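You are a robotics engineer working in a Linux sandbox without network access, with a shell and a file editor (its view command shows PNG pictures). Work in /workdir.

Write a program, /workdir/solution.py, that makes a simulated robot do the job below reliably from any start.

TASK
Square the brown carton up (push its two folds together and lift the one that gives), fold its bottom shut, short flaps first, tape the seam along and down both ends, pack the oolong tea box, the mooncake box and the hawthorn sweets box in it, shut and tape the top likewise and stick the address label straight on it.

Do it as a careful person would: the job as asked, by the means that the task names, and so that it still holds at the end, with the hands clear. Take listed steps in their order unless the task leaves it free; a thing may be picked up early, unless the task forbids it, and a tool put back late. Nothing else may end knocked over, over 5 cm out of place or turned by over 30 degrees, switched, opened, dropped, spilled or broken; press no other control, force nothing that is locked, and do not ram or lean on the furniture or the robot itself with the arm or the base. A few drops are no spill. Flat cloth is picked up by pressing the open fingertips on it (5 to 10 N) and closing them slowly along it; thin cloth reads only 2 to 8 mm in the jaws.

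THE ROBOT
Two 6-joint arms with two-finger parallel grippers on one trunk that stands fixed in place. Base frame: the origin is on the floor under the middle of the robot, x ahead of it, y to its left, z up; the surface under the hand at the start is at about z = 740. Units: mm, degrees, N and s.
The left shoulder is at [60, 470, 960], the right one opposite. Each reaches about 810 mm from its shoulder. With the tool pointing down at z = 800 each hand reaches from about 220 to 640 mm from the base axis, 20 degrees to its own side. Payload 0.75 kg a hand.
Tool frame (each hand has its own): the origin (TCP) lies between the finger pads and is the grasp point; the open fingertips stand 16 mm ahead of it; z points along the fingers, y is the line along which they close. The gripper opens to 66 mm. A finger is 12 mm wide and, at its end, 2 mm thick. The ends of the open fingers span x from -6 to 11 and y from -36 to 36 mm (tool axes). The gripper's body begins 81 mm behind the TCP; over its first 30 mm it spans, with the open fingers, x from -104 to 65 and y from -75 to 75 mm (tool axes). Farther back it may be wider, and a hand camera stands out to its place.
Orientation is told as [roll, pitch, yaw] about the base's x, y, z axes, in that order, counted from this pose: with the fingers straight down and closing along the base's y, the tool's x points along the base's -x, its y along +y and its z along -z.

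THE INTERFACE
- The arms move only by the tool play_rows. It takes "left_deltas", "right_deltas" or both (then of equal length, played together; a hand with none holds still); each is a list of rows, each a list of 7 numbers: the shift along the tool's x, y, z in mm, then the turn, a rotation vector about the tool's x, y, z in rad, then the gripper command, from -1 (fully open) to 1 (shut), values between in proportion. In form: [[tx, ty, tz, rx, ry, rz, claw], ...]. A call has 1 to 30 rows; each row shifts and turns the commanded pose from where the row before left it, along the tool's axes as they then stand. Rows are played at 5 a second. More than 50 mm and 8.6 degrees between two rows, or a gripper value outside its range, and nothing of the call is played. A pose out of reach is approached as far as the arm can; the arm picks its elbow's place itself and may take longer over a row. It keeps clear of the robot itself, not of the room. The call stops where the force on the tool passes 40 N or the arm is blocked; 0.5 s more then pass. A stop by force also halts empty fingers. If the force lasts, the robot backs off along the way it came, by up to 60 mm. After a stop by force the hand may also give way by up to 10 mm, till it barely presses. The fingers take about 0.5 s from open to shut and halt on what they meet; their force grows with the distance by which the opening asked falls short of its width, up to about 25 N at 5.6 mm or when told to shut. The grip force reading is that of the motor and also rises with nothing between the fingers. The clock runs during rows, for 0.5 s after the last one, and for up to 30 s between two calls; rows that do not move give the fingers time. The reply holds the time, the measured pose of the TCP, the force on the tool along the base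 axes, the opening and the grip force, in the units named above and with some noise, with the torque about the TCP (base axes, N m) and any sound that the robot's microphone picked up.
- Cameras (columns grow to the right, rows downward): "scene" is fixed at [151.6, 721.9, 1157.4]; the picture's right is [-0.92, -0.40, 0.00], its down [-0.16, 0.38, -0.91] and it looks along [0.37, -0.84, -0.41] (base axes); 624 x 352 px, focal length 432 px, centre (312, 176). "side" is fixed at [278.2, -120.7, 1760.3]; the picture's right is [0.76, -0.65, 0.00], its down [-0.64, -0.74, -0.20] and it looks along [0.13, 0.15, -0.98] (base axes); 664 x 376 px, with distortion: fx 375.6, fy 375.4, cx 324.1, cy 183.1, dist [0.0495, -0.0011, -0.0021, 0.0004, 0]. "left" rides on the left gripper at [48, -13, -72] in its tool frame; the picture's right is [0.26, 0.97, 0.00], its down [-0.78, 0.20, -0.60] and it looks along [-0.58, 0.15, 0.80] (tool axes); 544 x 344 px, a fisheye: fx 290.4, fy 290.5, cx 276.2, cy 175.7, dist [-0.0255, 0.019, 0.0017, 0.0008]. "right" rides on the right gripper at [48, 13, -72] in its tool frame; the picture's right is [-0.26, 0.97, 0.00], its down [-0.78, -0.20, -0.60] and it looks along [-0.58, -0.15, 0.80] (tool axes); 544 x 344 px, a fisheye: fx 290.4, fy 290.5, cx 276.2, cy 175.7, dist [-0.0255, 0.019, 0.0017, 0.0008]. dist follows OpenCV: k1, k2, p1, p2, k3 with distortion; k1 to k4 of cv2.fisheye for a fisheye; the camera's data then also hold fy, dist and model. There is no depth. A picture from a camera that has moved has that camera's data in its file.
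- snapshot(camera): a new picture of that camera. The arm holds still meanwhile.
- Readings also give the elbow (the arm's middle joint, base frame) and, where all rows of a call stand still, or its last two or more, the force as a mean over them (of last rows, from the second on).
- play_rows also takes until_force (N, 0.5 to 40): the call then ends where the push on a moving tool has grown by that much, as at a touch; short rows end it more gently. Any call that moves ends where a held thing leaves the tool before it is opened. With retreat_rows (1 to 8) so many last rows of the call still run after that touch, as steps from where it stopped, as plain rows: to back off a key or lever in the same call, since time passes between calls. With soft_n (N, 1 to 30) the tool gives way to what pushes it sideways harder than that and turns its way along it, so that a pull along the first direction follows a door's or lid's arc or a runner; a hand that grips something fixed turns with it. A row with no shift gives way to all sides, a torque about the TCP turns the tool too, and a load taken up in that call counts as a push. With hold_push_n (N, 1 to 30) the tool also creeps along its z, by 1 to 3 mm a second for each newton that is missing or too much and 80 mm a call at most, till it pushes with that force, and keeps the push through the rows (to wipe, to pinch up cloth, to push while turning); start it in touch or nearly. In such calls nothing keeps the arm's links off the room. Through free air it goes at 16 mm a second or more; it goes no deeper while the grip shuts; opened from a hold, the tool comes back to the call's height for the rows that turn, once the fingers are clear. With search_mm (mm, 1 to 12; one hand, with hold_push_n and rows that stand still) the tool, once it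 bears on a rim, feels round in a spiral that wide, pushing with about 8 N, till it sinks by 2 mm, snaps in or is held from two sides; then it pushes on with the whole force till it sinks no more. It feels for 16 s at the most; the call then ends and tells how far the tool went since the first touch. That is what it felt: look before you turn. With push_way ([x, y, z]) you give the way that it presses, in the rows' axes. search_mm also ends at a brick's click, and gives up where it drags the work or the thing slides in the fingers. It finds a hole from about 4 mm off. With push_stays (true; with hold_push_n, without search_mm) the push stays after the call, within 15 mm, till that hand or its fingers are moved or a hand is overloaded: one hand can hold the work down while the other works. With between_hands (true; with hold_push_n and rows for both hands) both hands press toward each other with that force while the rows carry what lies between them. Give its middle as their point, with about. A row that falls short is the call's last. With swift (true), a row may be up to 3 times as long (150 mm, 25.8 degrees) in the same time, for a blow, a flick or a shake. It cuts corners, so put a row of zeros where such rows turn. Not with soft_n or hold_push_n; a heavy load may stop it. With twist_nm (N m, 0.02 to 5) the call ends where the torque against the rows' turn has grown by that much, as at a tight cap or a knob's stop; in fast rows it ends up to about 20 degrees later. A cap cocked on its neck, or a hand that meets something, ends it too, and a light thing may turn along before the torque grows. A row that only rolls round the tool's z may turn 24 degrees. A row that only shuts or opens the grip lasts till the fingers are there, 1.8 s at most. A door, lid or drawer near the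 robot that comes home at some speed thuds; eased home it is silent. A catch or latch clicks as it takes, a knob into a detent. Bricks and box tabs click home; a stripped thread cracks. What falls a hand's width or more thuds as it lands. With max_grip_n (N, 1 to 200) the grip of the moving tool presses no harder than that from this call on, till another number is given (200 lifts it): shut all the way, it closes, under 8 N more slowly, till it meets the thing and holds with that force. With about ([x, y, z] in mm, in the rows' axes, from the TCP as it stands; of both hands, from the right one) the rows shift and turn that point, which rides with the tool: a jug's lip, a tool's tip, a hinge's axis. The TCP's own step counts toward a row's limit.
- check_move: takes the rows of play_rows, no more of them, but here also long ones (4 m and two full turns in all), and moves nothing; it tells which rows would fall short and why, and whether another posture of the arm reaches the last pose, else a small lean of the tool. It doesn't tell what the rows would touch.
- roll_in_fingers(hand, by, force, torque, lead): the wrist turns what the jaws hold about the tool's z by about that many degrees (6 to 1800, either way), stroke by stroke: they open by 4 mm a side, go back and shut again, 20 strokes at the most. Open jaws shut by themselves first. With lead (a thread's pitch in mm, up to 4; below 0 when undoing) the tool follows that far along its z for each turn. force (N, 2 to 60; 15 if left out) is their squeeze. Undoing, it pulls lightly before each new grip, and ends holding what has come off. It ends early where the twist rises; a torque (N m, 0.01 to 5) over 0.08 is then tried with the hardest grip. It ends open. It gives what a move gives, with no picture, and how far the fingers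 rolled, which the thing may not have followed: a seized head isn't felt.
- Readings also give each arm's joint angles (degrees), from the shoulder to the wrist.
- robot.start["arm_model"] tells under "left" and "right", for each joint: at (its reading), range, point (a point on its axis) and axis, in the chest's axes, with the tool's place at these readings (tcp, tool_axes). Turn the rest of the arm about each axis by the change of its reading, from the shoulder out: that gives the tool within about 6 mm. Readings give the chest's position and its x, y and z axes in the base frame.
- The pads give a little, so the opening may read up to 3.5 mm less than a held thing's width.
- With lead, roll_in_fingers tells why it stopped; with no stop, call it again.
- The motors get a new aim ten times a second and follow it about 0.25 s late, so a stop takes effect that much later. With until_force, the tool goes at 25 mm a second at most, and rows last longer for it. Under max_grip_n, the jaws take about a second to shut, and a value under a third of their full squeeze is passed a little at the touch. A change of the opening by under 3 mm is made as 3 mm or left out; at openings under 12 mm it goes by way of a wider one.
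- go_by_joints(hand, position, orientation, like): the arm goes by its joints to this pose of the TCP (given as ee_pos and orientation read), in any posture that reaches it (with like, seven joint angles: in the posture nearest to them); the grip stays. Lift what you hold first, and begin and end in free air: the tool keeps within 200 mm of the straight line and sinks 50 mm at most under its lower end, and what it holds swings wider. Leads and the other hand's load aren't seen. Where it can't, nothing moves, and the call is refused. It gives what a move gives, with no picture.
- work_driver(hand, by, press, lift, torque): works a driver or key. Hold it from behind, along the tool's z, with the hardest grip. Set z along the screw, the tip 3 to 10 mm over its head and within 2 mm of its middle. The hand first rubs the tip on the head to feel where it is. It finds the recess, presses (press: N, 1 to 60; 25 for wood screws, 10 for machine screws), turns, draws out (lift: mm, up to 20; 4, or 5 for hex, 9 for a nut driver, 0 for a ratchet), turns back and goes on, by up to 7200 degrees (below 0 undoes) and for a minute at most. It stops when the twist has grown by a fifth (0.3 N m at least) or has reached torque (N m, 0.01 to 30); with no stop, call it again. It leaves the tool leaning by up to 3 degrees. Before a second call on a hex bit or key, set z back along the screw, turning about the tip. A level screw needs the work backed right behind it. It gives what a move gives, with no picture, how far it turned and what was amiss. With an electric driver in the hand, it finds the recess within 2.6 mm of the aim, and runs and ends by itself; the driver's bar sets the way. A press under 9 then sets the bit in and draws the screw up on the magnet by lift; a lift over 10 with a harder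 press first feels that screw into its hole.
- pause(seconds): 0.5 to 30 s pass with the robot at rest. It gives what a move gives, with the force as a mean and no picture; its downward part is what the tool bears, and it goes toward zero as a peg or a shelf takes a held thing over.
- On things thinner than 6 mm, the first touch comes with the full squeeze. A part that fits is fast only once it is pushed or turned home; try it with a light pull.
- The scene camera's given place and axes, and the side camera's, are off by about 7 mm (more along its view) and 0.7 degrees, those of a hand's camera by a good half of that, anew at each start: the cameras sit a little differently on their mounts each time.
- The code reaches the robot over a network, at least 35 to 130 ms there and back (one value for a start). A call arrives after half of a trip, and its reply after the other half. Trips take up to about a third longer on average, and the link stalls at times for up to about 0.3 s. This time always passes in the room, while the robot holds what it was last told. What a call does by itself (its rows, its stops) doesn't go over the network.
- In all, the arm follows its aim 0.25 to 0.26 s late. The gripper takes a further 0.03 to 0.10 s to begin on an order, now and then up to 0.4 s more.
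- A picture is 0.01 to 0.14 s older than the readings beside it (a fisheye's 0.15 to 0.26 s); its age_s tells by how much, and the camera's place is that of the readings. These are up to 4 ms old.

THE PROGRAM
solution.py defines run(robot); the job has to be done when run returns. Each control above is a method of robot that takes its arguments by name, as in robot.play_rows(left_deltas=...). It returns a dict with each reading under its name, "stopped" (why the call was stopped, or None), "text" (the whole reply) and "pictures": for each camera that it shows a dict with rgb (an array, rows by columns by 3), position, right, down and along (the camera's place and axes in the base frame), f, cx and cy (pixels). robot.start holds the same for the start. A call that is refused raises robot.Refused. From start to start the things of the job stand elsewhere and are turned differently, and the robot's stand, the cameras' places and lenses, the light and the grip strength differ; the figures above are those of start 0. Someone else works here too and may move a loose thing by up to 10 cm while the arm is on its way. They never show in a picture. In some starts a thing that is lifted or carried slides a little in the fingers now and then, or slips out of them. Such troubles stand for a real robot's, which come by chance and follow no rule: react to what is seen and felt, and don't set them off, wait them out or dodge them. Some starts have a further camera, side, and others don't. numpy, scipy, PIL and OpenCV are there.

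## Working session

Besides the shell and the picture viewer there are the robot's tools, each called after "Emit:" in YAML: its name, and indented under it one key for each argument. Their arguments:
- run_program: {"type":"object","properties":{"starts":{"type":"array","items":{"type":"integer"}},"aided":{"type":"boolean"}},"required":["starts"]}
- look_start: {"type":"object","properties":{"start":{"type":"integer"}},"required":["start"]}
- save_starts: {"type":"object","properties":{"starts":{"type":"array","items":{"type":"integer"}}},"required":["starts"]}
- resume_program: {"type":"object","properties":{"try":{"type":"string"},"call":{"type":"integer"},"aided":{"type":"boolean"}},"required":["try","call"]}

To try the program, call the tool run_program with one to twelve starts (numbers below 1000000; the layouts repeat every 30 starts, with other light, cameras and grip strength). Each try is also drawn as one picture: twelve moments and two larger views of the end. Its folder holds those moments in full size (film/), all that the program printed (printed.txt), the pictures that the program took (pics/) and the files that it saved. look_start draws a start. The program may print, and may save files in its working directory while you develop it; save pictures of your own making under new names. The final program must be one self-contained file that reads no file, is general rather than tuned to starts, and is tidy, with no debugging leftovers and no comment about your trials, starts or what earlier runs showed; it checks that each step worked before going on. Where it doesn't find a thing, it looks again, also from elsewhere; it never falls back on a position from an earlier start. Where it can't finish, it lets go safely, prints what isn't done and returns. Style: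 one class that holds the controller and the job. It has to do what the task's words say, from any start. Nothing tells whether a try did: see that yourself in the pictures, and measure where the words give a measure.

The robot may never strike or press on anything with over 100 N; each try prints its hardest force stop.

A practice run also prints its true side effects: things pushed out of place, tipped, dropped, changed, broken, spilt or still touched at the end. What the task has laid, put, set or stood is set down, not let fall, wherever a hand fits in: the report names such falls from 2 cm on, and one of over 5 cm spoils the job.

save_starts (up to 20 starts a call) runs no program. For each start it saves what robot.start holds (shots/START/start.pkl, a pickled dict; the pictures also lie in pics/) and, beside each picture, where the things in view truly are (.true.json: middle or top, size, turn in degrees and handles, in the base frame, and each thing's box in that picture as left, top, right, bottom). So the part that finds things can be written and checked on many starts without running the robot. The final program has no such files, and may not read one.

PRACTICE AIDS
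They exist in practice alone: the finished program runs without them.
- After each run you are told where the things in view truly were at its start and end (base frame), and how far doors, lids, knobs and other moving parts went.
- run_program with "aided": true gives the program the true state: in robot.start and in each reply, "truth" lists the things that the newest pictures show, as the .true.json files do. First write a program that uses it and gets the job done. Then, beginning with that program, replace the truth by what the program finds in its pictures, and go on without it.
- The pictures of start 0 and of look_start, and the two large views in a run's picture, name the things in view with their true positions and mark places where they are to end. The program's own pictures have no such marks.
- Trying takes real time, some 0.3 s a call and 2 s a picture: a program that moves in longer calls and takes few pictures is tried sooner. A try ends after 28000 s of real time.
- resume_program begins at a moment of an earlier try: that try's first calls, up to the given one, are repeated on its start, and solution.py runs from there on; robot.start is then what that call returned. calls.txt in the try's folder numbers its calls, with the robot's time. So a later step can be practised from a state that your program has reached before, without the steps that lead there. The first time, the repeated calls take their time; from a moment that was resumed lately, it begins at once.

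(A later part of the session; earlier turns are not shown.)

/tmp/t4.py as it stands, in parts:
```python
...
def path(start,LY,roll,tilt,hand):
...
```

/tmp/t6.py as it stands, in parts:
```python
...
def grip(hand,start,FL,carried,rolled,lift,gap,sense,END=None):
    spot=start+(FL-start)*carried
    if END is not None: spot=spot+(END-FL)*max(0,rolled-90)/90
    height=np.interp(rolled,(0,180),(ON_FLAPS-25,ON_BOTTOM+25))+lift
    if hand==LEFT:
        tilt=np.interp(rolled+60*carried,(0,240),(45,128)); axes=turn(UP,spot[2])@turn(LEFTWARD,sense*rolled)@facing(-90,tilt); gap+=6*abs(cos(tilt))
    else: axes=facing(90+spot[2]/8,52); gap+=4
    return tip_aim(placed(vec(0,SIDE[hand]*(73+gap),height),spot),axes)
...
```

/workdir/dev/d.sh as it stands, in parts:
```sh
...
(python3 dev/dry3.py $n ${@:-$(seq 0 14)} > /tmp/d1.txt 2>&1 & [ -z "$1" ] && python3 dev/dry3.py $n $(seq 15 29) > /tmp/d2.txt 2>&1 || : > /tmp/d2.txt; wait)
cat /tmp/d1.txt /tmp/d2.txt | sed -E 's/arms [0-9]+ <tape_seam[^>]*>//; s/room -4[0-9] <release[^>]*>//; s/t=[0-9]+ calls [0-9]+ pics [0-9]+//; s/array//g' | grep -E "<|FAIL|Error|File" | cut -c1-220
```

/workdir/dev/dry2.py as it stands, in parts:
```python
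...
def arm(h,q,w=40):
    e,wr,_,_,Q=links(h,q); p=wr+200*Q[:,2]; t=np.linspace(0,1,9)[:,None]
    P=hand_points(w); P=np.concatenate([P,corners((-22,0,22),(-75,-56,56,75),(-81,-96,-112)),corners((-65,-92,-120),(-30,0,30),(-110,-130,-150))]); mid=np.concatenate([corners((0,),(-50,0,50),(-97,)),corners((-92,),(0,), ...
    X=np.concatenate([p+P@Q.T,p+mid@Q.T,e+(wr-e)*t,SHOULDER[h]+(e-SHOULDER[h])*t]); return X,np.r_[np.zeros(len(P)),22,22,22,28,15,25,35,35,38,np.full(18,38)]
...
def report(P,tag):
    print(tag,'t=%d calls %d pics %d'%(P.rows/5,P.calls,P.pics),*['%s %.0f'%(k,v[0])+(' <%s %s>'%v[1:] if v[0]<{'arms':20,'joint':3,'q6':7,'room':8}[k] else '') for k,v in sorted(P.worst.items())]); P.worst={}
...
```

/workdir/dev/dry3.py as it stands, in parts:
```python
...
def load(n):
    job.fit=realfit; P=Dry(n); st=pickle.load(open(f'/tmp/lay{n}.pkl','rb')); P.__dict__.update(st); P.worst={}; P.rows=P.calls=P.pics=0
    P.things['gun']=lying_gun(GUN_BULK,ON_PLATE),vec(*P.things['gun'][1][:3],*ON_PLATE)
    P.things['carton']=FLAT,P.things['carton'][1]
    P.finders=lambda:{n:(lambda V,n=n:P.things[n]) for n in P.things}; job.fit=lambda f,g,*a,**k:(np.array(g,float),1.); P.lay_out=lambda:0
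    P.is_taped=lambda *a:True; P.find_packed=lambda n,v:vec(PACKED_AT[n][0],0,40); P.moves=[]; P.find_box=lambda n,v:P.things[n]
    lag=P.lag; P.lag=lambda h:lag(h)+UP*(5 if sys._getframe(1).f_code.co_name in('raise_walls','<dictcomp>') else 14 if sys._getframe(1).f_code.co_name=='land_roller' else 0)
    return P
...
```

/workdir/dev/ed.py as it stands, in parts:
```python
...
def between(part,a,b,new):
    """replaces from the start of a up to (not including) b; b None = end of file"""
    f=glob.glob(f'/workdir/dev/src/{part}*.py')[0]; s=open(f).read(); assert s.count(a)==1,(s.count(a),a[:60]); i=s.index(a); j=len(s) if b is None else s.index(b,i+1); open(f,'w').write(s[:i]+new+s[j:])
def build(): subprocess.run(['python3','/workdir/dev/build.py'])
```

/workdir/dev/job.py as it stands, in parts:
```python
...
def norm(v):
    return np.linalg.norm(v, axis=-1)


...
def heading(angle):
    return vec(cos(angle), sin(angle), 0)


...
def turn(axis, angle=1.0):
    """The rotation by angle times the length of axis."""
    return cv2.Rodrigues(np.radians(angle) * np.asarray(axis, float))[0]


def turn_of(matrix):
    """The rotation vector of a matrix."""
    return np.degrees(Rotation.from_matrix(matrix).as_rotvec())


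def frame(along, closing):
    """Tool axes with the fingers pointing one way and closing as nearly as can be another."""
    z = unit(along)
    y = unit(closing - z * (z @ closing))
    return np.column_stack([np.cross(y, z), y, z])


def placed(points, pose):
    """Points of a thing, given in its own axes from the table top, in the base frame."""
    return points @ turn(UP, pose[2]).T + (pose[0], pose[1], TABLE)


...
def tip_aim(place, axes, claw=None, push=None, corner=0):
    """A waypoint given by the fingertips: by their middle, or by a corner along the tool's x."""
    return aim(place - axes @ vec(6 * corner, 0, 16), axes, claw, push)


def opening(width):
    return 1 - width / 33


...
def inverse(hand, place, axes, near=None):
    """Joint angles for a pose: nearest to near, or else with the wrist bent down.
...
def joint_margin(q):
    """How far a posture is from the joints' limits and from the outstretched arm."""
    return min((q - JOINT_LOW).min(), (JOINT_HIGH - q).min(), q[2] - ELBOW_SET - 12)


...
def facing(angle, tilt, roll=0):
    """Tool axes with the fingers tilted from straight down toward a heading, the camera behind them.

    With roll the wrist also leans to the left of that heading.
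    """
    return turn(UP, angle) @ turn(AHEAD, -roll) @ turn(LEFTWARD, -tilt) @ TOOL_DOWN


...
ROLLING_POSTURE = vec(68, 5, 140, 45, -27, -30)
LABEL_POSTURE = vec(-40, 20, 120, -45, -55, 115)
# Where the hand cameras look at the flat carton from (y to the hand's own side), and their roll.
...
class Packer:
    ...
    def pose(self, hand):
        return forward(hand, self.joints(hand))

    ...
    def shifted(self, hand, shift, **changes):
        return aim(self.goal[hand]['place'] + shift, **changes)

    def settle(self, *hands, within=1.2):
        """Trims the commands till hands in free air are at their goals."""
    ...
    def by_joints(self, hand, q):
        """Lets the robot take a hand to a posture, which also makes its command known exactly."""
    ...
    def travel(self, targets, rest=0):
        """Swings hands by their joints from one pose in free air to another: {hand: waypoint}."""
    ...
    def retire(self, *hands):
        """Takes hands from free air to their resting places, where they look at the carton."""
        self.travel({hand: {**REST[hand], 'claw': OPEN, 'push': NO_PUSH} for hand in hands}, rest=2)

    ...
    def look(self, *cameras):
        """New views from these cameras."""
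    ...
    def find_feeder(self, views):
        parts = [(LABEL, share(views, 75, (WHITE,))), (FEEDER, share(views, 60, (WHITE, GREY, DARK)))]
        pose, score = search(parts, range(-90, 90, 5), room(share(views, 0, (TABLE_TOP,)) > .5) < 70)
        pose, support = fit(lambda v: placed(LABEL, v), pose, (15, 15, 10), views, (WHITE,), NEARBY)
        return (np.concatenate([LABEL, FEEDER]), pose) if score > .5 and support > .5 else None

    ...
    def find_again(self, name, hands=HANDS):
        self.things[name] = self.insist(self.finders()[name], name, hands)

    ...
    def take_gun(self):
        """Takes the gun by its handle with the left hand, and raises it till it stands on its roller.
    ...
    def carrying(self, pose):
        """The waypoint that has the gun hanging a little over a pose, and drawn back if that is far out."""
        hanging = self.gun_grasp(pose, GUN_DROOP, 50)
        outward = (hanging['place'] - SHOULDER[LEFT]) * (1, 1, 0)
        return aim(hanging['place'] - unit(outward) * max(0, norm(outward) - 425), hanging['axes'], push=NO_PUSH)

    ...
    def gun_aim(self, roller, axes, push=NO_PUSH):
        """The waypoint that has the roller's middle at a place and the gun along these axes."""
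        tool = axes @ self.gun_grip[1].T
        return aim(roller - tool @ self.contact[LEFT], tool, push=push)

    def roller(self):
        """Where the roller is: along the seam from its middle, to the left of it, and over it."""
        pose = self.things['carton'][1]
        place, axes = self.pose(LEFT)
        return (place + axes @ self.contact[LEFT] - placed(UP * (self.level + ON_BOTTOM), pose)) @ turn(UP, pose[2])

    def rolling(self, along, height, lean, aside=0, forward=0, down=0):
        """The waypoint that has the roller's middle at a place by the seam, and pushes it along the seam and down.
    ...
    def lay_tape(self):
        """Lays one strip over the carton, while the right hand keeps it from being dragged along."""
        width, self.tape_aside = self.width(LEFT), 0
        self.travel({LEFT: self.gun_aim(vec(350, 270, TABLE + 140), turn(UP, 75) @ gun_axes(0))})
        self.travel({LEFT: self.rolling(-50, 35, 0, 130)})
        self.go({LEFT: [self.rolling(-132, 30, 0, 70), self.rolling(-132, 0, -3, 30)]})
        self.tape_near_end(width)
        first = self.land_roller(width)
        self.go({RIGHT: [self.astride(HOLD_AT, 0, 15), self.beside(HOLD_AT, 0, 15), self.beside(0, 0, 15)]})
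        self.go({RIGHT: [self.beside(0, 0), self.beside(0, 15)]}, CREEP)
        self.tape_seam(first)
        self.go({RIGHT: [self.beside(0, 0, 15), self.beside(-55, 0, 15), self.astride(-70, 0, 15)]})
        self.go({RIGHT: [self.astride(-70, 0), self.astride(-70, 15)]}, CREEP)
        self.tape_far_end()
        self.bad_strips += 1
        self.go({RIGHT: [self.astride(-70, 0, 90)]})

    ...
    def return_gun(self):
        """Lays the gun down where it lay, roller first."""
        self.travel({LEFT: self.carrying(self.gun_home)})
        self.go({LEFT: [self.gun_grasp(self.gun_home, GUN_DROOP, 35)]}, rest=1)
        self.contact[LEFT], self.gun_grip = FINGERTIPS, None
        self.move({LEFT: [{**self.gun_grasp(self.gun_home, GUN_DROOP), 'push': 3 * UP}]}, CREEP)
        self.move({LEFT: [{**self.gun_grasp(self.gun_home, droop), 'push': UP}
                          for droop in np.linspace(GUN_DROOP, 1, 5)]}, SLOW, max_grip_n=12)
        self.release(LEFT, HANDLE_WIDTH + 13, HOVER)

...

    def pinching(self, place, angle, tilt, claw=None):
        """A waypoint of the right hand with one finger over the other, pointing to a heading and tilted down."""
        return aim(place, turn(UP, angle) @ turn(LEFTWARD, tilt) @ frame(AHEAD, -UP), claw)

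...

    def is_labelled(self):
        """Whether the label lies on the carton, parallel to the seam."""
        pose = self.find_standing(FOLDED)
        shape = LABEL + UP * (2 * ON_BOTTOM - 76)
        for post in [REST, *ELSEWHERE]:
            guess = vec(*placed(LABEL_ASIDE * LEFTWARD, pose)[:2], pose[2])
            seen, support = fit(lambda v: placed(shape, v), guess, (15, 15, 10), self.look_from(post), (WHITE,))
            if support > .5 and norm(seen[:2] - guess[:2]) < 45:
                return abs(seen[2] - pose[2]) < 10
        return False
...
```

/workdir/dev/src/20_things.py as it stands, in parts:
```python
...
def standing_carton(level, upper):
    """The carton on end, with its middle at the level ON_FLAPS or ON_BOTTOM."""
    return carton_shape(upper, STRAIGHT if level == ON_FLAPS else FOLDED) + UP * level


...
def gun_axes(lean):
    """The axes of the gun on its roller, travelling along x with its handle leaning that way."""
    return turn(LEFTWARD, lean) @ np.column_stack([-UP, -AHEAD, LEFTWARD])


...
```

Emit:
run_program:
  starts: [15,16,26]
  aided: true

```text
start 15: the program ran to its end; ended at 91 s after 76 calls; force stops 0; side effects: pc label is still touched; picture: runs/118_start15/film.png
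truly, at the start (base frame, mm): oolong tea box middle [338.0, -228.0, 760.0], turned -90.0 degrees; brown carton inside top [524.0, 95.0, 813.0], turned 162.0 degrees; mooncake box middle [447.0, -181.0, 758.0], turned -34.0 degrees; hawthorn sweets box middle [413.0, -371.0, 756.0], turned -69.0 degrees; address label middle [585.0, -129.0, 815.0], turned -121.0 degrees; brown carton back wall middle [377.0, 97.0, 751.0], turned to 178.0 degrees (shut 90.0, open 0.0); brown carton right wall middle [349.0, 106.0, 744.0], turned to 2.0 degrees (shut 90.0, open 0.0); brown carton back top flap middle [350.0, 15.0, 751.0], turned to 0.0 degrees (shut 90.0, open 0.0); brown carton back bottom flap middle [405.0, 179.0, 751.0], turned to 0.0 degrees (shut 90.0, open 0.0); brown carton right bottom flap middle [375.0, 185.0, 744.0], turned to -0.0 degrees (shut 90.0, open 0.0); brown carton front top flap middle [483.0, -29.0, 742.0], turned to 0.0 degrees (shut 90.0, open 0.0); brown carton left top flap middle [513.0, -35.0, 748.0], turned to 0.0 degrees (shut 90.0, open 0.0); brown carton left wall middle [539.0, 43.0, 748.0], turned to 2.0 degrees (shut 90.0, open 0.0); label feeder middle [607.0, -142.0, 777.0], turned -121.0 degrees; brown carton front bottom flap middle [537.0, 135.0, 742.0], turned to 0.0 degrees (shut 90.0, open 0.0); brown carton left bottom flap middle [565.0, 121.0, 748.0], turned to 0.0 degrees (shut 90.0, open 0.0)
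truly, at the end (base frame, mm): brown carton middle [510.0, 53.0, 742.0], turned 162.0 degrees; oolong tea box middle [338.0, -228.0, 760.0], turned -90.0 degrees; brown carton inside top [524.0, 95.0, 813.0], turned 162.0 degrees; mooncake box middle [447.0, -181.0, 758.0], turned -34.0 degrees; hawthorn sweets box middle [413.0, -371.0, 756.0], turned -69.0 degrees; address label middle [546.0, -107.0, 927.0], turned -121.0 degrees; brown carton left top flap middle [513.0, -35.0, 748.0], turned to 0.0 degrees (shut 90.0, open 0.0); brown carton left wall middle [539.0, 43.0, 748.0], turned to 2.0 degrees (shut 90.0, open 0.0); brown carton front top flap middle [483.0, -29.0, 742.0], turned to 0.0 degrees (shut 90.0, open 0.0); label feeder middle [607.0, -142.0, 777.0], turned -121.0 degrees; brown carton left bottom flap middle [565.0, 121.0, 748.0], turned to 0.0 degrees (shut 90.0, open 0.0); brown carton front bottom flap middle [537.0, 135.0, 742.0], turned to 0.0 degrees (shut 90.0, open 0.0); brown carton back top flap middle [350.0, 15.0, 751.0], turned to 0.0 degrees (shut 90.0, open 0.0); brown carton back wall middle [377.0, 97.0, 751.0], turned to 178.0 degrees (shut 90.0, open 0.0); brown carton right wall middle [349.0, 106.0, 744.0], turned to 2.0 degrees (shut 90.0, open 0.0); brown carton back bottom flap middle [405.0, 179.0, 751.0], turned to 0.0 degrees (shut 90.0, open 0.0)
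truly, parts that move: brown carton back wall turns from 90 (shut) to 0 (open) degrees: 178 at the start, 178 to 178 on the way, 178 at the end; brown carton right wall turns from 90 (shut) to 0 (open) degrees: 2 at the start, 2 to 2 on the way, 2 at the end; brown carton back top flap turns from 90 (shut) to 0 (open) degrees: 0 at the start, 0 to 0 on the way, 0 at the end; brown carton back bottom flap turns from 90 (shut) to 0 (open) degrees: 0 at the start, 0 to 0 on the way, 0 at the end; brown carton right bottom flap turns from 90 (shut) to 0 (open) degrees: -0 at the start, -0 to -0 on the way, -0 at the end; brown carton front top flap turns from 90 (shut) to 0 (open) degrees: 0 at the start, 0 to 0 on the way, 0 at the end; brown carton left top flap turns from 90 (shut) to 0 (open) degrees: 0 at the start, 0 to 0 on the way, 0 at the end; brown carton left wall turns from 90 (shut) to 0 (open) degrees: 2 at the start, 2 to 2 on the way, 2 at the end

start 16: the program ran to its end; ended at 74 s after 60 calls; force stops 0; side effects: pc label is still touched; picture: runs/118_start16/film.png
truly, at the start (base frame, mm): brown carton middle [489.0, 154.0, 742.0], turned -89.0 degrees; oolong tea box middle [384.0, -142.0, 760.0], turned -139.0 degrees; brown carton inside top [445.0, 154.0, 813.0], turned -89.0 degrees; mooncake box middle [327.0, 2.0, 758.0], turned -73.0 degrees; hawthorn sweets box middle [308.0, -294.0, 756.0], turned -141.0 degrees; address label middle [420.0, -327.0, 815.0], turned -87.0 degrees; brown carton left bottom flap middle [407.0, 183.0, 748.0], turned to 0.0 degrees (shut 90.0, open 0.0); brown carton front bottom flap middle [403.0, 153.0, 742.0], turned to 0.0 degrees (shut 90.0, open 0.0); brown carton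 left wall middle [489.0, 184.0, 748.0], turned to 2.0 degrees (shut 90.0, open 0.0); brown carton back bottom flap middle [404.0, 13.0, 751.0], turned to 0.0 degrees (shut 90.0, open 0.0); brown carton left top flap middle [571.0, 185.0, 748.0], turned to 0.0 degrees (shut 90.0, open 0.0); red tape gun middle [437.0, 385.0, 769.0], turned 15.0 degrees; brown carton back wall middle [491.0, 14.0, 751.0], turned to 178.0 degrees (shut 90.0, open 0.0); brown carton front top flap middle [576.0, 155.0, 742.0], turned to 0.0 degrees (shut 90.0, open 0.0); label feeder middle [446.0, -326.0, 777.0], turned -87.0 degrees; brown carton back top flap middle [577.0, 15.0, 751.0], turned to 0.0 degrees (shut 90.0, open 0.0)
truly, at the end (base frame, mm): brown carton middle [489.0, 154.0, 742.0], turned -89.0 degrees; oolong tea box middle [384.0, -142.0, 760.0], turned -139.0 degrees; brown carton inside top [445.0, 154.0, 813.0], turned -89.0 degrees; mooncake box middle [327.0, 2.0, 758.0], turned -73.0 degrees; hawthorn sweets box middle [308.0, -294.0, 756.0], turned -141.0 degrees; address label middle [397.0, -328.0, 932.0], turned -87.0 degrees; label feeder middle [446.0, -326.0, 777.0], turned -87.0 degrees; brown carton back wall middle [491.0, 14.0, 751.0], turned to 178.0 degrees (shut 90.0, open 0.0); brown carton right wall middle [491.0, -16.0, 744.0], turned to 2.0 degrees (shut 90.0, open 0.0); brown carton back bottom flap middle [404.0, 13.0, 751.0], turned to 0.0 degrees (shut 90.0, open 0.0); brown carton right top flap middle [574.0, -15.0, 744.0], turned to -0.0 degrees (shut 90.0, open 0.0); brown carton back top flap middle [577.0, 15.0, 751.0], turned to 0.0 degrees (shut 90.0, open 0.0); brown carton front bottom flap middle [403.0, 153.0, 742.0],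 turned to 0.0 degrees (shut 90.0, open 0.0); brown carton left wall middle [489.0, 184.0, 748.0], turned to 2.0 degrees (shut 90.0, open 0.0); brown carton left bottom flap middle [407.0, 183.0, 748.0], turned to 0.0 degrees (shut 90.0, open 0.0); brown carton front top flap middle [576.0, 155.0, 742.0], turned to 0.0 degrees (shut 90.0, open 0.0)
truly, parts that move: brown carton left bottom flap turns from 90 (shut) to 0 (open) degrees: 0 at the start, 0 to 0 on the way, 0 at the end; brown carton front bottom flap turns from 90 (shut) to 0 (open) degrees: 0 at the start, 0 to 0 on the way, 0 at the end; brown carton left wall turns from 90 (shut) to 0 (open) degrees: 2 at the start, 2 to 2 on the way, 2 at the end; brown carton back bottom flap turns from 90 (shut) to 0 (open) degrees: 0 at the start, 0 to 0 on the way, 0 at the end; brown carton left top flap turns from 90 (shut) to 0 (open) degrees: 0 at the start, 0 to 0 on the way, 0 at the end; brown carton back wall turns from 90 (shut) to 0 (open) degrees: 178 at the start, 178 to 178 on the way, 178 at the end; brown carton front top flap turns from 90 (shut) to 0 (open) degrees: 0 at the start, 0 to 0 on the way, 0 at the end; brown carton back top flap turns from 90 (shut) to 0 (open) degrees: 0 at the start, 0 to 0 on the way, 0 at the end

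start 26: the program ran to its end; ended at 78 s after 65 calls; force stops 0; side effects: pc label is still touched; picture: runs/118_start26/film.png
truly, at the start (base frame, mm): brown carton middle [374.0, 173.0, 742.0], turned -99.0 degrees; oolong tea box middle [318.0, -155.0, 760.0], turned -88.0 degrees; brown carton inside top [330.0, 180.0, 813.0], turned -99.0 degrees; mooncake box middle [420.0, -189.0, 758.0], turned -61.0 degrees; hawthorn sweets box middle [417.0, -349.0, 756.0], turned 5.0 degrees; address label middle [585.0, -144.0, 815.0], turned -116.0 degrees; brown carton left wall middle [378.0, 203.0, 748.0], turned to 2.0 degrees (shut 90.0, open 0.0); brown carton back wall middle [351.0, 35.0, 751.0], turned to 178.0 degrees (shut 90.0, open 0.0); brown carton left bottom flap middle [297.0, 216.0, 748.0], turned to 0.0 degrees (shut 90.0, open 0.0); brown carton front bottom flap middle [288.0, 187.0, 742.0], turned to 0.0 degrees (shut 90.0, open 0.0); brown carton back bottom flap middle [266.0, 49.0, 751.0], turned to 0.0 degrees (shut 90.0, open 0.0); brown carton left top flap middle [460.0, 190.0, 748.0], turned to 0.0 degrees (shut 90.0, open 0.0); brown carton front top flap middle [459.0, 159.0, 742.0], turned to 0.0 degrees (shut 90.0, open 0.0); brown carton back top flap middle [436.0, 21.0, 751.0], turned to 0.0 degrees (shut 90.0, open 0.0); label feeder middle [608.0, -155.0, 777.0], turned -116.0 degrees
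truly, at the end (base frame, mm): brown carton middle [374.0, 173.0, 742.0], turned -99.0 degrees; oolong tea box middle [318.0, -155.0, 760.0], turned -88.0 degrees; brown carton inside top [330.0, 180.0, 813.0], turned -99.0 degrees; mooncake box middle [446.0, -207.0, 758.0], turned -63.0 degrees; hawthorn sweets box middle [417.0, -349.0, 756.0], turned 5.0 degrees; address label middle [592.0, -163.0, 887.0], turned -110.0 degrees; label feeder middle [607.0, -156.0, 777.0], turned -115.0 degrees; brown carton back top flap middle [436.0, 21.0, 751.0], turned to 0.0 degrees (shut 90.0, open 0.0); brown carton back wall middle [351.0, 35.0, 751.0], turned to 178.0 degrees (shut 90.0, open 0.0); brown carton front top flap middle [459.0, 159.0, 742.0], turned to 0.0 degrees (shut 90.0, open 0.0); brown carton left top flap middle [460.0, 190.0, 748.0], turned to 0.0 degrees (shut 90.0, open 0.0); brown carton left wall middle [378.0, 203.0, 748.0], turned to 2.0 degrees (shut 90.0, open 0.0); brown carton back bottom flap middle [266.0, 49.0, 751.0], turned to 0.0 degrees (shut 90.0, open 0.0); brown carton front bottom flap middle [288.0, 187.0, 742.0], turned to 0.0 degrees (shut 90.0, open 0.0); leaflet middle [781.0, 212.0, 873.0], turned -86.0 degrees; brown carton left bottom flap middle [297.0, 216.0, 748.0], turned to 0.0 degrees (shut 90.0, open 0.0)
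truly, parts that move: brown carton left wall turns from 90 (shut) to 0 (open) degrees: 2 at the start, 2 to 2 on the way, 2 at the end; brown carton back wall turns from 90 (shut) to 0 (open) degrees: 178 at the start, 178 to 178 on the way, 178 at the end; brown carton left bottom flap turns from 90 (shut) to 0 (open) degrees: 0 at the start, 0 to 0 on the way, 0 at the end; brown carton front bottom flap turns from 90 (shut) to 0 (open) degrees: 0 at the start, 0 to 0 on the way, 0 at the end; brown carton back bottom flap turns from 90 (shut) to 0 (open) degrees: 0 at the start, 0 to 0 on the way, 0 at the end; brown carton left top flap turns from 90 (shut) to 0 (open) degrees: 0 at the start, 0 to 0 on the way, 0 at the end; brown carton front top flap turns from 90 (shut) to 0 (open) degrees: 0 at the start, 0 to 0 on the way, 0 at the end; brown carton back top flap turns from 90 (shut) to 0 (open) degrees: 0 at the start, 0 to 0 on the way, 0 at the end
```

```bash
cd /workdir; for d in runs/118*; do echo $d; grep -v '^$' $d/printed.txt | grep -v feeder | tr '\n' ' ' | sed 's/  #/\n#/g; s/  */ /g; s/address label//g' | cut -c1-160; echo; done; python3 -c "
import cv2,numpy as np
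a=[cv2.imread('runs/118_start%d/lab.png'%n) for n in (15,16,26)]
def cell(im,i): return im[253*(i//2):253*(i//2+1),800*(i%2):800*(i%2)+400]
cv2.imwrite('v/m.png',np.vstack([np.hstack([cell(im,i) for i in (1,2,4,6)]) for im in a]))"
```

```text
runs/118_start15
[ 588.7 -134.8 -31.8] (32, 40, [(-20, 10), (-30, 40), (-30, 80), (-30, 150)]) 
#55 before r 511 -98 824 lag 1 0 0 F -1 -2 2 w 30.1 T  [585.0, -129.0, 815.0] yaw=-121.0 tilt=0 foot_top_z=[814.0, 816.0] 
#59 in r 541 -117 819 lag 0 0 -0 F -3 -3 2 w 30.1 T  [585.0, -129.0, 815.0] yaw=-121.0 tilt=0 foot_top_z=[814.0, 816.0] 
#62 shut r 545 -117 829 lag 5 -0 10 F -12 -9 13 w 0.7 T  [587.0, -130.0, 824.0] yaw=-121.0 tilt=0 foot_top_z=[815.0, 833.0] 
#65 (-20, 10) r 523 -107 828 lag 0 -1 -2 F 3 3 -2 w 0.3 T  [563.0, -118.0, 826.0] yaw=-121.0 tilt=26 foot_top_z=[810.0, 842.0] 
#68 (-30, 40) r 514 -102 851 lag -1 -1 -8 F 4 4 -4 w 0.3 T  [555.0, -113.0, 835.0] yaw=-121.0 tilt=20 foot_top_z=[815.0, 855.0] 
#71 (-30, 80) r 513 -103 889 lag -2 -2 -10 F -0 -1 -3 w 0.3 T  [545.0, -109.0, 854.0] yaw=-121.0 tilt=45 foot_top_z=[816.0, 892.0] 
#74 (-30, 150) r 514 -101 960 lag -1 0 -9 F 0 -0 -3 w 0.3 T  [546.0, -107.0, 926.0] yaw=-121.0 tilt=45 foot_top_z=[889.0, 964.0] 

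runs/118_start16
[ 429. -319.5 4.1] (32, 0, [(-8, 12), (-10, 40), (-10, 80), (-10, 150)]) 
#40 before r 341 -325 826 lag 1 1 0 F -1 -2 4 w 30.0 T  [420.0, -327.0, 815.0] yaw=-87.0 tilt=0 foot_top_z=[814.0, 816.0] 
#43 in r 375 -323 822 lag -1 1 0 F -2 -1 2 w 30.0 T  [420.0, -327.0, 815.0] yaw=-87.0 tilt=0 foot_top_z=[814.0, 816.0] 
#46 shut r 376 -322 823 lag -0 1 2 F -13 -4 14 w 5.6 T  [421.0, -327.0, 818.0] yaw=-87.0 tilt=0 foot_top_z=[815.0, 820.0] 
#49 (-8, 12) r 368 -324 835 lag 0 0 1 F 2 2 -4 w 0.0 T  [413.0, -328.0, 825.0] yaw=-87.0 tilt=0 foot_top_z=[815.0, 835.0] 
#52 (-10, 40) r 365 -324 862 lag -0 0 0 F 3 2 -4 w 0.0 T  [407.0, -329.0, 838.0] yaw=-87.0 tilt=24 foot_top_z=[815.0, 862.0] 
#55 (-10, 80) r 365 -322 902 lag -1 2 0 F 1 0 -3 w 0.0 T  [397.0, -328.0, 864.0] yaw=-87.0 tilt=45 foot_top_z=[826.0, 902.0] 
#58 (-10, 150) r 364 -322 971 lag -2 2 -1 F 1 -1 -3 w 0.0 T  [397.0, -328.0, 932.0] yaw=-87.0 tilt=44 foot_top_z=[895.0, 970.0] 

runs/118_start26
[ 583.1 -144.4 -25.9] (24, 40, [(0, 12), (5, 40), (10, 80), (10, 150)]) 
#42 before r 503 -115 826 lag 1 1 4 F 3 -2 17 w 30.1 T  [585.0, -144.0, 815.0] yaw=-116.0 tilt=0 foot_top_z=[814.0, 816.0] 
#48 in r 533 -127 826 lag 1 4 8 F -4 11 37 w 30.1 T  [585.0, -144.0, 815.0] yaw=-116.0 tilt=0 foot_top_z=[814.0, 816.0] 
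#51 shut r 534 -128 827 lag 2 4 9 F -8 8 36 w 0.5 T  [586.0, -144.0, 821.0] yaw=-116.0 tilt=0 foot_top_z=[815.0, 827.0] 
#54 (0, 12) r 533 -131 828 lag 0 1 -2 F 2 11 10 w 0.6 T  [587.0, -143.0, 821.0] yaw=-111.0 tilt=0 foot_top_z=[815.0, 827.0] 
#57 (5, 40) r 533 -141 831 lag -4 -8 -27 F 1 8 4 w 0.2 T  [587.0, -152.0, 823.0] yaw=-109.0 tilt=2 foot_top_z=[815.0, 832.0] 
#60 (10, 80) r 541 -158 849 lag -1 -23 -49 F -0 1 -3 w 0.0 T  [594.0, -171.0, 833.0] yaw=-110.0 tilt=17 foot_top_z=[815.0, 851.0] 
#63 (10, 150) r 547 -153 921 lag 5 -17 -47 F -0 -0 -3 w 0.0 T  [592.0, -163.0, 887.0] yaw=-110.0 tilt=39 foot_top_z=[852.0, 923.0] 
```

View /workdir/v/m.png

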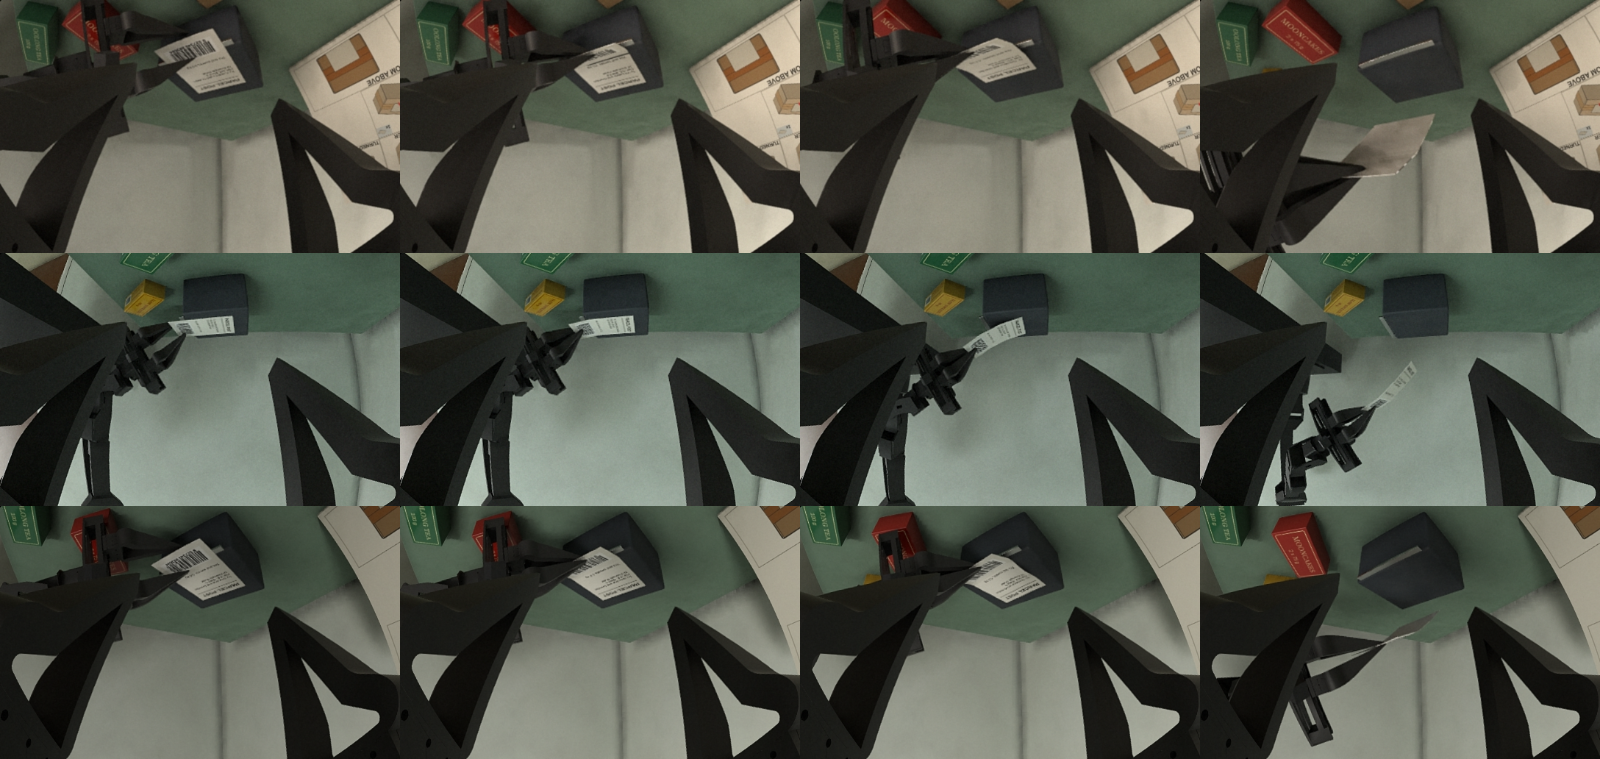

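```bash
cd /workdir; cat > /tmp/g.py <<'E'
import sys; sys.path.insert(0,'/workdir/dev')
from dry3 import *
def ev(W,q):
    c=1e9; jm=1e9; q5=1e9
    for w in W:
        q=inverse(RIGHT,w['place'],w['axes'],q); X,r=arm(RIGHT,q,30); X,r=X[20:],r[20:]
        L=(X-placed(0*UP,WORK_POSE))@turn(UP,WORK_POSE[2]); d=norm(np.maximum(0,np.abs(L-(0,0,54))-(103,73,54)))-r
        s=norm(np.maximum(0,np.c_[X[:,0]-SHELF_FRONT,X[:,2]-TABLE-SHELF_HEIGHT]))-r
        c=min(c,d.min(),s.min(),(X[:,2]-r-TABLE).min()); jm=min(jm,joint_margin(q)); q5=min(q5,abs(q[4]))
    return '%3d/%2d/%2d'%(min(c,99),jm,q5),q
for n in range(30):
    P=load(n); pose=P.things['feeder'][1]; out=[]
    for tilt in (np.interp(pose[0],(590,650),(32,22)),):
      for skew in (np.clip(10-pose[2],0,40),np.clip(20-pose[2],0,40)):
        def at(along,lift): return tip_aim(placed(vec(along-43,0,76+lift),pose),turn(UP,pose[2])@turn(LEFTWARD,tilt)@turn(UP,skew)@frame(AHEAD,UP))
        s,q=ev([at(*a) for a in ((-30,110),(-28,4),(0,0),(-8,12),(-10,40),(-10,80),(-10,150))],LABEL_POSTURE-(0,0,0,0,0,180))
        def lay(angle,lift=0,back=0): return aim(placed(vec(57-113*cos(angle)-back,-12,108+113*sin(angle)+lift),WORK_POSE),turn(UP,46)@turn(LEFTWARD,24)@turn(UP,skew)@frame(AHEAD,UP))
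        a,b=at(-10,150),lay(42,25); sw=turn_of(b['axes']@a['axes'].T)
        s1,q=ev([aim(a['place']+t*(b['place']-a['place']),turn(sw,t)@a['axes']) for t in np.linspace(0,1,15)],q)
        s2,q=ev([lay(42),lay(25),lay(7),lay(7,5,25)],q)
        out.append('%2d %2d: %s %s %s'%(tilt,skew,s,s1,s2))
    print('%2d'%n,pose.round(),' | '.join(out))
E
python3 /tmp/g.py
```

```text
 0 [ 519. -364.  -30.] 32 40:  44/31/21  52/20/21   7/25/43 | 32 40:  44/31/21  52/20/21   7/25/43
 1 [ 615. -217.   16.] 27  0:  54/35/14  71/50/14  10/41/26 | 27  4:  54/35/ 9  69/50/ 9  10/41/23
 2 [ 597. -187.  -31.] 30 40:  42/30/27  52/20/20   7/25/43 | 30 40:  42/30/27  52/20/20   7/25/43
 3 [ 670. -201.   17.] 22  0:  42/27/15  71/47/15  10/41/26 | 22  3:  42/27/13  70/48/13  10/41/24
 4 [ 523. -270.    7.] 32  3:  63/38/20  70/47/20  10/41/24 | 32 13:  59/36/ 8  65/44/ 8  10/41/21
 5 [ 525. -285.  -11.] 32 21:  56/38/19  61/45/17  10/41/25 | 32 31:  50/36/14  56/29/14   9/35/34
 6 [ 575. -143.  -10.] 32 20:  43/32/28  62/50/15  10/41/24 | 32 30:  51/33/16  56/30/13   9/36/33
 7 [ 651. -282.   11.] 22  0:  42/31/19  71/50/19  10/41/26 | 22  9:  41/31/17  67/51/17  10/41/21
 8 [ 592. -298.  -13.] 31 23:  54/39/12  60/43/12  10/40/27 | 31 33:  48/38/14  55/27/14   9/32/36
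 9 [ 545. -274.   37.] 32  0:  63/14/22  71/14/12  10/41/26 | 32  0:  63/14/22  71/14/12  10/41/26
10 [ 603. -198.  -34.] 29 40:  40/29/30  52/20/21   7/25/43 | 29 40:  40/29/30  52/20/21   7/25/43
11 [ 650. -230.    0.] 22 10:  40/29/22  67/51/17  10/41/21 | 22 20:  37/29/17  62/50/17  10/41/24
12 [ 517. -317.    2.] 32  8:  61/32/14  68/41/14  10/41/21 | 32 18:  57/31/ 9  63/39/ 9  10/41/23
13 [ 550. -230.    0.] 32 10:  60/41/22  67/51/17  10/41/21 | 32 20:  56/41/10  62/50/10  10/41/24
14 [ 576. -344.  -30.] 32 40:  44/39/19  52/20/19   7/25/43 | 32 40:  44/39/19  52/20/19   7/25/43
15 [ 585. -129.  -31.] 32 40:  29/27/31  52/20/19   7/25/43 | 32 40:  29/27/31  52/20/19   7/25/43
16 [ 420. -327.    3.] 32  7:   7/15/23  68/25/18  10/41/22 | 32 17:   9/13/ 6  63/23/ 6  10/41/23
17 [ 575. -221.    0.] 32 10:  60/38/21  67/51/17  10/41/21 | 32 20:  56/39/ 9  62/50/ 9  10/41/24
18 [ 602. -154.    0.] 30 10:  56/31/26  67/51/17  10/41/21 | 30 20:  52/32/13  62/50/11  10/41/24
19 [ 629. -196.  -21.] 25 31:  39/28/25  56/29/19   9/35/34 | 25 40:  34/28/21  52/20/20   7/25/43
20 [ 516. -250.   -6.] 32 16:  58/41/23  64/48/18  10/41/22 | 32 26:  53/38/13  59/37/13   9/40/29
21 [ 495. -365.  -10.] 32 20:  56/25/11  62/33/11  10/41/24 | 32 30:  51/24/18  56/30/18   9/36/33
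22 [ 616. -223.   23.] 27  0:  54/35/ 8  71/50/ 8  10/41/26 | 27  0:  54/35/ 8  71/50/ 8  10/41/26
23 [ 545. -210.   10.] 32  0:  63/40/25  71/50/23  10/41/26 | 32 10:  60/42/11  67/51/11  10/41/21
24 [ 611. -256.   20.] 28  0:  56/37/ 8  71/50/ 8  10/41/26 | 28  0:  56/37/ 8  71/50/ 8  10/41/26
25 [ 466. -172.   29.] 32  0:  63/36/12  71/45/12  10/41/26 | 32  0:  63/36/12  71/45/12  10/41/26
26 [ 585. -144.  -26.] 32 36:  43/29/28  53/24/17   8/29/39 | 32 40:  44/29/24  52/20/18   7/25/43
27 [ 600. -230.    0.] 30 10:  57/36/19  67/51/17  10/41/21 | 30 20:  53/37/ 8  62/50/ 8  10/41/24
28 [ 643. -198.    5.] 23  5:  44/28/24  69/49/19  10/41/22 | 23 15:  41/29/15  65/51/15  10/41/22
29 [ 567. -252.  -31.] 32 40:  44/36/24  52/20/22   7/25/43 | 32 40:  44/36/24  52/20/22   7/25/43
```

```bash
cd /workdir; python3 - <<'E'
import sys; sys.path.insert(0,'dev'); from ed import *
rep('30',"LABEL_POSTURE = vec(-40, 20, 120, -45, -55, 115)","LABEL_POSTURE = vec(-40, 20, 120, 0, -55, -90)")
between('80','    def pinching','    def is_labelled','''    def pinching(self, pose, point, tilt):
        """The waypoint of the right hand with its fingertips at a point of a thing, one over the other.

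        They are tilted down along the thing, and skewed so that the hand keeps off the carton at the feeder.
        """
        skew = np.clip(10 - self.things['feeder'][1][2], 0, 40)
        return tip_aim(placed(point, pose), turn(UP, pose[2]) @ turn(LEFTWARD, tilt) @ turn(UP, skew) @ frame(AHEAD, UP))

    def take_label(self):
        """Pinches the label's free end and lifts the label off its feeder."""
        self.find_again('feeder')
        pose = self.things['feeder'][1]

        def at(along, lift):
            return self.pinching(pose, vec(along - 43, 0, 76 + lift), tilt)

        for tilt in (32, 27, 22, 17):
            postures = [inverse(RIGHT, *at(-28, lift).values(), LABEL_POSTURE) for lift in (0, 100)]
            if max(q[4] for q in postures) < -17:
                break
        self.go({RIGHT: [aim(claw=opening(30))]})
        self.by_joints(RIGHT, postures[1])
        self.go({RIGHT: [at(-40, 55)]}, SLOW, rest=2)
        seen, support = fit(lambda v: placed(LABEL, v), pose, (5, 5, 3), self.look(RIGHT), (WHITE,), NEARBY)
        if support > .5 and norm(seen - pose) < 20:
            pose[:] = seen
        self.go({RIGHT: [at(-28, 4)]}, SLOW, rest=1)
        self.settle(RIGHT)
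        self.go({RIGHT: [at(0, 0)]}, CREEP, rest=1)
        self.settle(RIGHT)
        self.go({RIGHT: [aim(claw=SHUT)]}, rest=5, max_grip_n=200)
        self.go({RIGHT: [at(-8, 12), at(-10, 80)]}, CREEP)
        self.go({RIGHT: [at(-10, 150)]}, SLOW)

    def laying(self, angle, lift=0):
        """The waypoint that has the label's far end in its place on the carton, and the rest raised by an angle."""
        point = vec(57 - 100 * cos(angle), LABEL_ASIDE, 2 * ON_BOTTOM + 100 * sin(angle) + lift)
        return self.pinching(self.things['carton'][1], point, 24)

    def stick_label(self):
        """Lays the label on the carton, far end first. The left hand holds it while the right one lets go."""
        pose = self.things['carton'][1]

        def pressing(along, lift, force=0):
            place = placed(vec(along, LABEL_ASIDE, 2 * ON_BOTTOM + lift), pose)
            return tip_aim(place, facing(pose[2] - 90, 25), opening(0), -force * UP, 1)

        self.go({RIGHT: [self.laying(44, 25)]}, rest=2)
        left_behind = self.find_feeder(self.look(LEFT, *self.fixed_cameras))
        if left_behind and norm(left_behind[1] - self.things['feeder'][1]) < 25:
            raise RuntimeError('the label has stayed on its feeder')
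        self.settle(RIGHT, within=2)
        self.travel({LEFT: pressing(25, 130)})
        self.go({RIGHT: [self.laying(angle) for angle in (44, 33, 22, 12, 4)]}, CREEP, rest=1)
        self.go({LEFT: [pressing(25, 15)]})
        self.go({LEFT: [pressing(25, 0), pressing(25, 0, 12)]}, CREEP, rest=1)
        self.go({RIGHT: [aim(claw=opening(12))]}, rest=2)
        self.go({RIGHT: [self.shifted(RIGHT, 5 * UP - 45 * heading(pose[2]))]}, CREEP)
        self.go({RIGHT: [self.shifted(RIGHT, 110 * UP - 20 * heading(pose[2]))]})
        self.retire(RIGHT)
        for along in (-10, -45, 45):
            self.go({LEFT: [self.shifted(LEFT, 25 * UP, push=NO_PUSH), pressing(along, 20)]}, SLOW)
            self.go({LEFT: [pressing(along, 0), pressing(along, 0, 10)]}, CREEP, rest=2)
        self.go({LEFT: [pressing(45, 100)]})

    def label(self):
        self.take_label()
        self.stick_label()

''')
build()
E
cat > /tmp/g.py <<'E'
import sys; sys.path.insert(0,'/workdir/dev')
from dry3 import *
def go(n,pose=None):
    P=load(n); P.find_feeder=lambda v:None
    for b in BOXES: del P.things[b]
    if pose is not None: P.things['feeder']=P.things['feeder'][0],vec(*pose)
    P.level=ON_BOTTOM; P.things['carton']=standing_carton(ON_BOTTOM,FOLDED),vec(*WORK_POSE,*FOLDED)
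    try: P.take_label(); t=np.degrees(np.arcsin(-P.goal[RIGHT]['axes'][2,2])); P.stick_label()
    except RuntimeError as e: print('FAIL',e); t=0
    report(P,'%d %s %.0f'%(n,P.things['feeder'][1].round(),t))
for n in range(30): go(n)
for p in [(500,-330,45),(600,-330,45),(450,-200,45),(660,-150,-40),(450,-380,-35),(680,-300,30)]: go(0,p)
E
python3 /tmp/g.py | sed -E 's/t=[0-9]+ calls [0-9]+ pics [0-9]+//; s/array//g'
```

```text
0 [ 519. -364.  -30.] 24  arms 49 joint 20 q6 21 room 44
1 [ 615. -217.   16.] 27  arms 32 joint 33 q6 15 room 8 <stick_label:1869 ('r', 31, ([ 187., -112.,  843.]))>
2 [ 597. -187.  -31.] 24  arms 49 joint 20 q6 20 room 44
3 [ 670. -201.   17.] 22  arms 32 joint 27 q6 16 room 8 <stick_label:1869 ('r', 31, ([ 187., -112.,  843.]))>
4 [ 523. -270.    7.] 32  arms 35 joint 33 q6 21 room 9
5 [ 525. -285.  -11.] 30  arms 47 joint 33 q6 18 room 56
6 [ 575. -143.  -10.] 30  arms 46 joint 33 q6 15 room 57
7 [ 651. -282.   11.] 27  arms 32 joint 33 q6 12 room 8 <stick_label:1869 ('r', 31, ([ 187., -112.,  843.]))>
8 [ 592. -298.  -13.] 29  arms 49 joint 33 q6 12 room 55
9 [ 545. -274.   37.] 32  arms 32 joint 15 q6 13 room 8 <stick_label:1869 ('r', 31, ([ 187., -112.,  843.]))>
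10 [ 603. -198.  -34.] 24  arms 49 joint 20 q6 20 room 44
11 [ 650. -230.    0.] 31  arms 38 joint 33 q6 13 room 41
12 [ 517. -317.    2.] 32  arms 37 joint 30 q6 15 room 41
13 [ 550. -230.    0.] 31  arms 38 joint 33 q6 18 room 41
14 [ 576. -344.  -30.] 24  arms 49 joint 20 q6 19 room 44
15 [ 585. -129.  -31.] 24  arms 49 joint 20 q6 19 room 44
16 [ 420. -327.    3.] 32  arms 37 joint 14 q6 19 room 31
17 [ 575. -221.    0.] 31  arms 38 joint 33 q6 18 room 41
18 [ 602. -154.    0.] 31  arms 38 joint 32 q6 17 room 41
19 [ 629. -196.  -21.] 27  arms 49 joint 29 q6 14 room 50
20 [ 516. -250.   -6.] 31  arms 42 joint 33 q6 18 room 51
21 [ 495. -365.  -10.] 30  arms 46 joint 23 q6 11 room 57
22 [ 616. -223.   23.] 27  arms 32 joint 33 q6 9 room 8 <stick_label:1869 ('r', 31, ([ 187., -112.,  843.]))>
23 [ 545. -210.   10.] 32  arms 32 joint 33 q6 24 room 8 <stick_label:1869 ('r', 31, ([ 187., -112.,  843.]))>
24 [ 611. -256.   20.] 27  arms 32 joint 33 q6 11 room 8 <stick_label:1869 ('r', 31, ([ 187., -112.,  843.]))>
25 [ 466. -172.   29.] 32  arms 32 joint 33 q6 13 room 8 <stick_label:1869 ('r', 31, ([ 187., -112.,  843.]))>
26 [ 585. -144.  -26.] 25  arms 49 joint 24 q6 18 room 47
27 [ 600. -230.    0.] 31  arms 38 joint 33 q6 16 room 41
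28 [ 643. -198.    5.] 32  arms 36 joint 32 q6 17 room 9
29 [ 567. -252.  -31.] 24  arms 49 joint 20 q6 22 room 44
0 [ 500. -330.   45.] 32  arms 32 joint 17 q6 16 room 8 <stick_label:1869 ('r', 31, ([ 187., -112.,  843.]))>
0 [ 600. -330.   45.] 32  arms 32 joint 9 q6 16 room 8 <stick_label:1869 ('r', 31, ([ 187., -112.,  843.]))>
0 [ 450. -200.   45.] 32  arms 32 joint 21 q6 12 room 8 <stick_label:1869 ('r', 31, ([ 187., -112.,  843.]))>
0 [ 660. -150.  -40.] 24  arms 49 joint 19 q6 17 room 44
0 [ 450. -380.  -35.] 24  arms 49 joint 18 q6 26 room 29
FAIL the right hand does not reach [ 622. -333.  960.]
0 [ 680. -300.   30.] 0  arms 357 joint 20 q6 20 room 64
```

```bash
cd /workdir; python3 - <<'E'
import sys; sys.path.insert(0,'dev'); from ed import *
rep('80',"at(-10, 150)","at(-10, 125)")
rep('60',"""        self.travel({LEFT: self.gun_aim(vec(350, 270, TABLE + 140), turn(UP, 75) @ gun_axes(0))})
""","""        self.travel({LEFT: self.upright_gun(350, 270)})
""")
rep('60','''    def roller(self):''','''    def upright_gun(self, x, y):
        """The waypoint on the way to and from the carton, where the gun hangs straight down."""
        return self.gun_aim(vec(x, y, TABLE + 140), turn(UP, 75) @ gun_axes(0))

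    def roller(self):''')
rep('60',"""        self.travel({LEFT: self.carrying(self.gun_home)})
""","""        self.travel({LEFT: self.upright_gun(420, 320)})
        self.travel({LEFT: self.carrying(self.gun_home)})
""")
build()
E
cat > /tmp/g.py <<'E'
import sys; sys.path.insert(0,'/workdir/dev')
from dry3 import *
for n in range(30):
  o=[]
  for level in (ON_FLAPS,):
    P=load(n); P.level=level; P.things['carton']=standing_carton(level,FOLDED),vec(*WORK_POSE,*FOLDED)
    D=[]; d=P.draw; P.draw=lambda *a:(D.append(1),d(*a))
    P.take_gun(); T=[]; rt=P.row_to
    def row(h,g):
        if h==LEFT: T.append(g)
        return rt(h,g)
    P.travel({LEFT:P.upright_gun(350,270)}); P.travel({LEFT:P.rolling(190,40,25)}); P.row_to=row; grip=P.gun_grip; P.worst={}
    P.return_gun(); c=1e9; low=1e9; cz=[]
    for g in T[:-22]:
        X=g['place']+(grip[0]+GUN_BULK.reshape(-1,3)@grip[1].T)@g['axes'].T; L=(X-placed(0*UP,WORK_POSE))@turn(UP,WORK_POSE[2]); h=(level+54)/2
        c=min(c,norm(np.maximum(0,np.abs(L-(0,0,h))-(103,73,h))).min()); cz.append((g['axes']@grip[1])[2,2]*np.hypot(1,0))
    o.append('draws %d carton %d maxz %.2f cz %.2f %.2f'%(len(D),c,max(cz),min(g['axes'][2,1] for g in T),max(g['axes'][2,1] for g in T[8:])))
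  report(P,'%d %s'%(n,o))
E
python3 /tmp/g.py | sed -E 's/t=[0-9]+ calls [0-9]+ pics [0-9]+//; s/array//g; s/room -4[0-9] <release[^>]*>.*//'
```

```text
0 ['draws 0 carton 39 maxz 0.74 cz -0.39 0.00']  arms 354 joint 6 q6 40 
1 ['draws 0 carton 46 maxz 0.80 cz -0.39 0.44']  arms 354 joint 6 q6 40 
2 ['draws 0 carton 46 maxz 0.80 cz -0.39 0.44']  arms 354 joint 6 q6 38 
3 ['draws 1 carton 46 maxz 0.80 cz -0.39 0.45']  arms 354 joint 6 q6 40 
4 ['draws 0 carton 46 maxz 0.77 cz -0.39 0.42']  arms 354 joint 27 q6 33 
5 ['draws 0 carton 46 maxz 0.80 cz -0.39 0.45']  arms 354 joint 6 q6 40 
6 ['draws 0 carton 46 maxz 0.74 cz -0.39 0.00']  arms 354 joint 6 q6 38 
7 ['draws 0 carton 46 maxz 0.77 cz -0.39 0.42']  arms 354 joint 23 q6 37 
8 ['draws 0 carton 46 maxz 0.78 cz -0.39 0.43']  arms 354 joint 15 q6 37 
9 ['draws 0 carton 46 maxz 0.74 cz -0.39 -0.00']  arms 354 joint 6 q6 37 
10 ['draws 0 carton 46 maxz 0.78 cz -0.39 0.42']  arms 354 joint 23 q6 39 
11 ['draws 0 carton 46 maxz 0.79 cz -0.39 0.44']  arms 354 joint 10 q6 40 
12 ['draws 0 carton 46 maxz 0.79 cz -0.39 0.44']  arms 354 joint 12 q6 40 
13 ['draws 0 carton 46 maxz 0.79 cz -0.39 0.44']  arms 354 joint 12 q6 36 
14 ['draws 1 carton 46 maxz 0.80 cz -0.39 0.44']  arms 354 joint 6 q6 40 
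15 ['draws 0 carton 46 maxz 0.77 cz -0.39 0.42']  arms 354 joint 25 q6 40 
16 ['draws 0 carton 46 maxz 0.77 cz -0.39 0.42']  arms 354 joint 23 q6 37 
17 ['draws 0 carton 46 maxz 0.80 cz -0.39 0.44']  arms 354 joint 6 q6 33 
18 ['draws 1 carton 46 maxz 0.78 cz -0.39 0.43']  arms 354 joint 19 q6 37 
19 ['draws 0 carton 46 maxz 0.78 cz -0.39 0.43']  arms 354 joint 20 q6 39 
20 ['draws 0 carton 46 maxz 0.72 cz -0.39 0.00']  arms 354 joint 21 q6 40 
21 ['draws 0 carton 46 maxz 0.78 cz -0.39 0.43']  arms 354 joint 21 q6 36 
22 ['draws 0 carton 46 maxz 0.77 cz -0.39 0.42']  arms 354 joint 25 q6 40 
23 ['draws 0 carton 46 maxz 0.74 cz -0.39 0.00']  arms 354 joint 6 q6 38 
24 ['draws 0 carton 46 maxz 0.79 cz -0.39 0.44']  arms 354 joint 7 q6 40 
25 ['draws 0 carton 46 maxz 0.78 cz -0.39 0.43']  arms 354 joint 19 q6 34 
26 ['draws 0 carton 46 maxz 0.78 cz -0.39 0.43']  arms 354 joint 18 q6 36 
27 ['draws 0 carton 46 maxz 0.79 cz -0.39 0.44']  arms 354 joint 11 q6 40 
28 ['draws 0 carton 46 maxz 0.78 cz -0.39 0.43']  arms 354 joint 21 q6 38 
29 ['draws 0 carton 46 maxz 0.78 cz -0.39 0.43']  arms 354 joint 18 q6 34 
```

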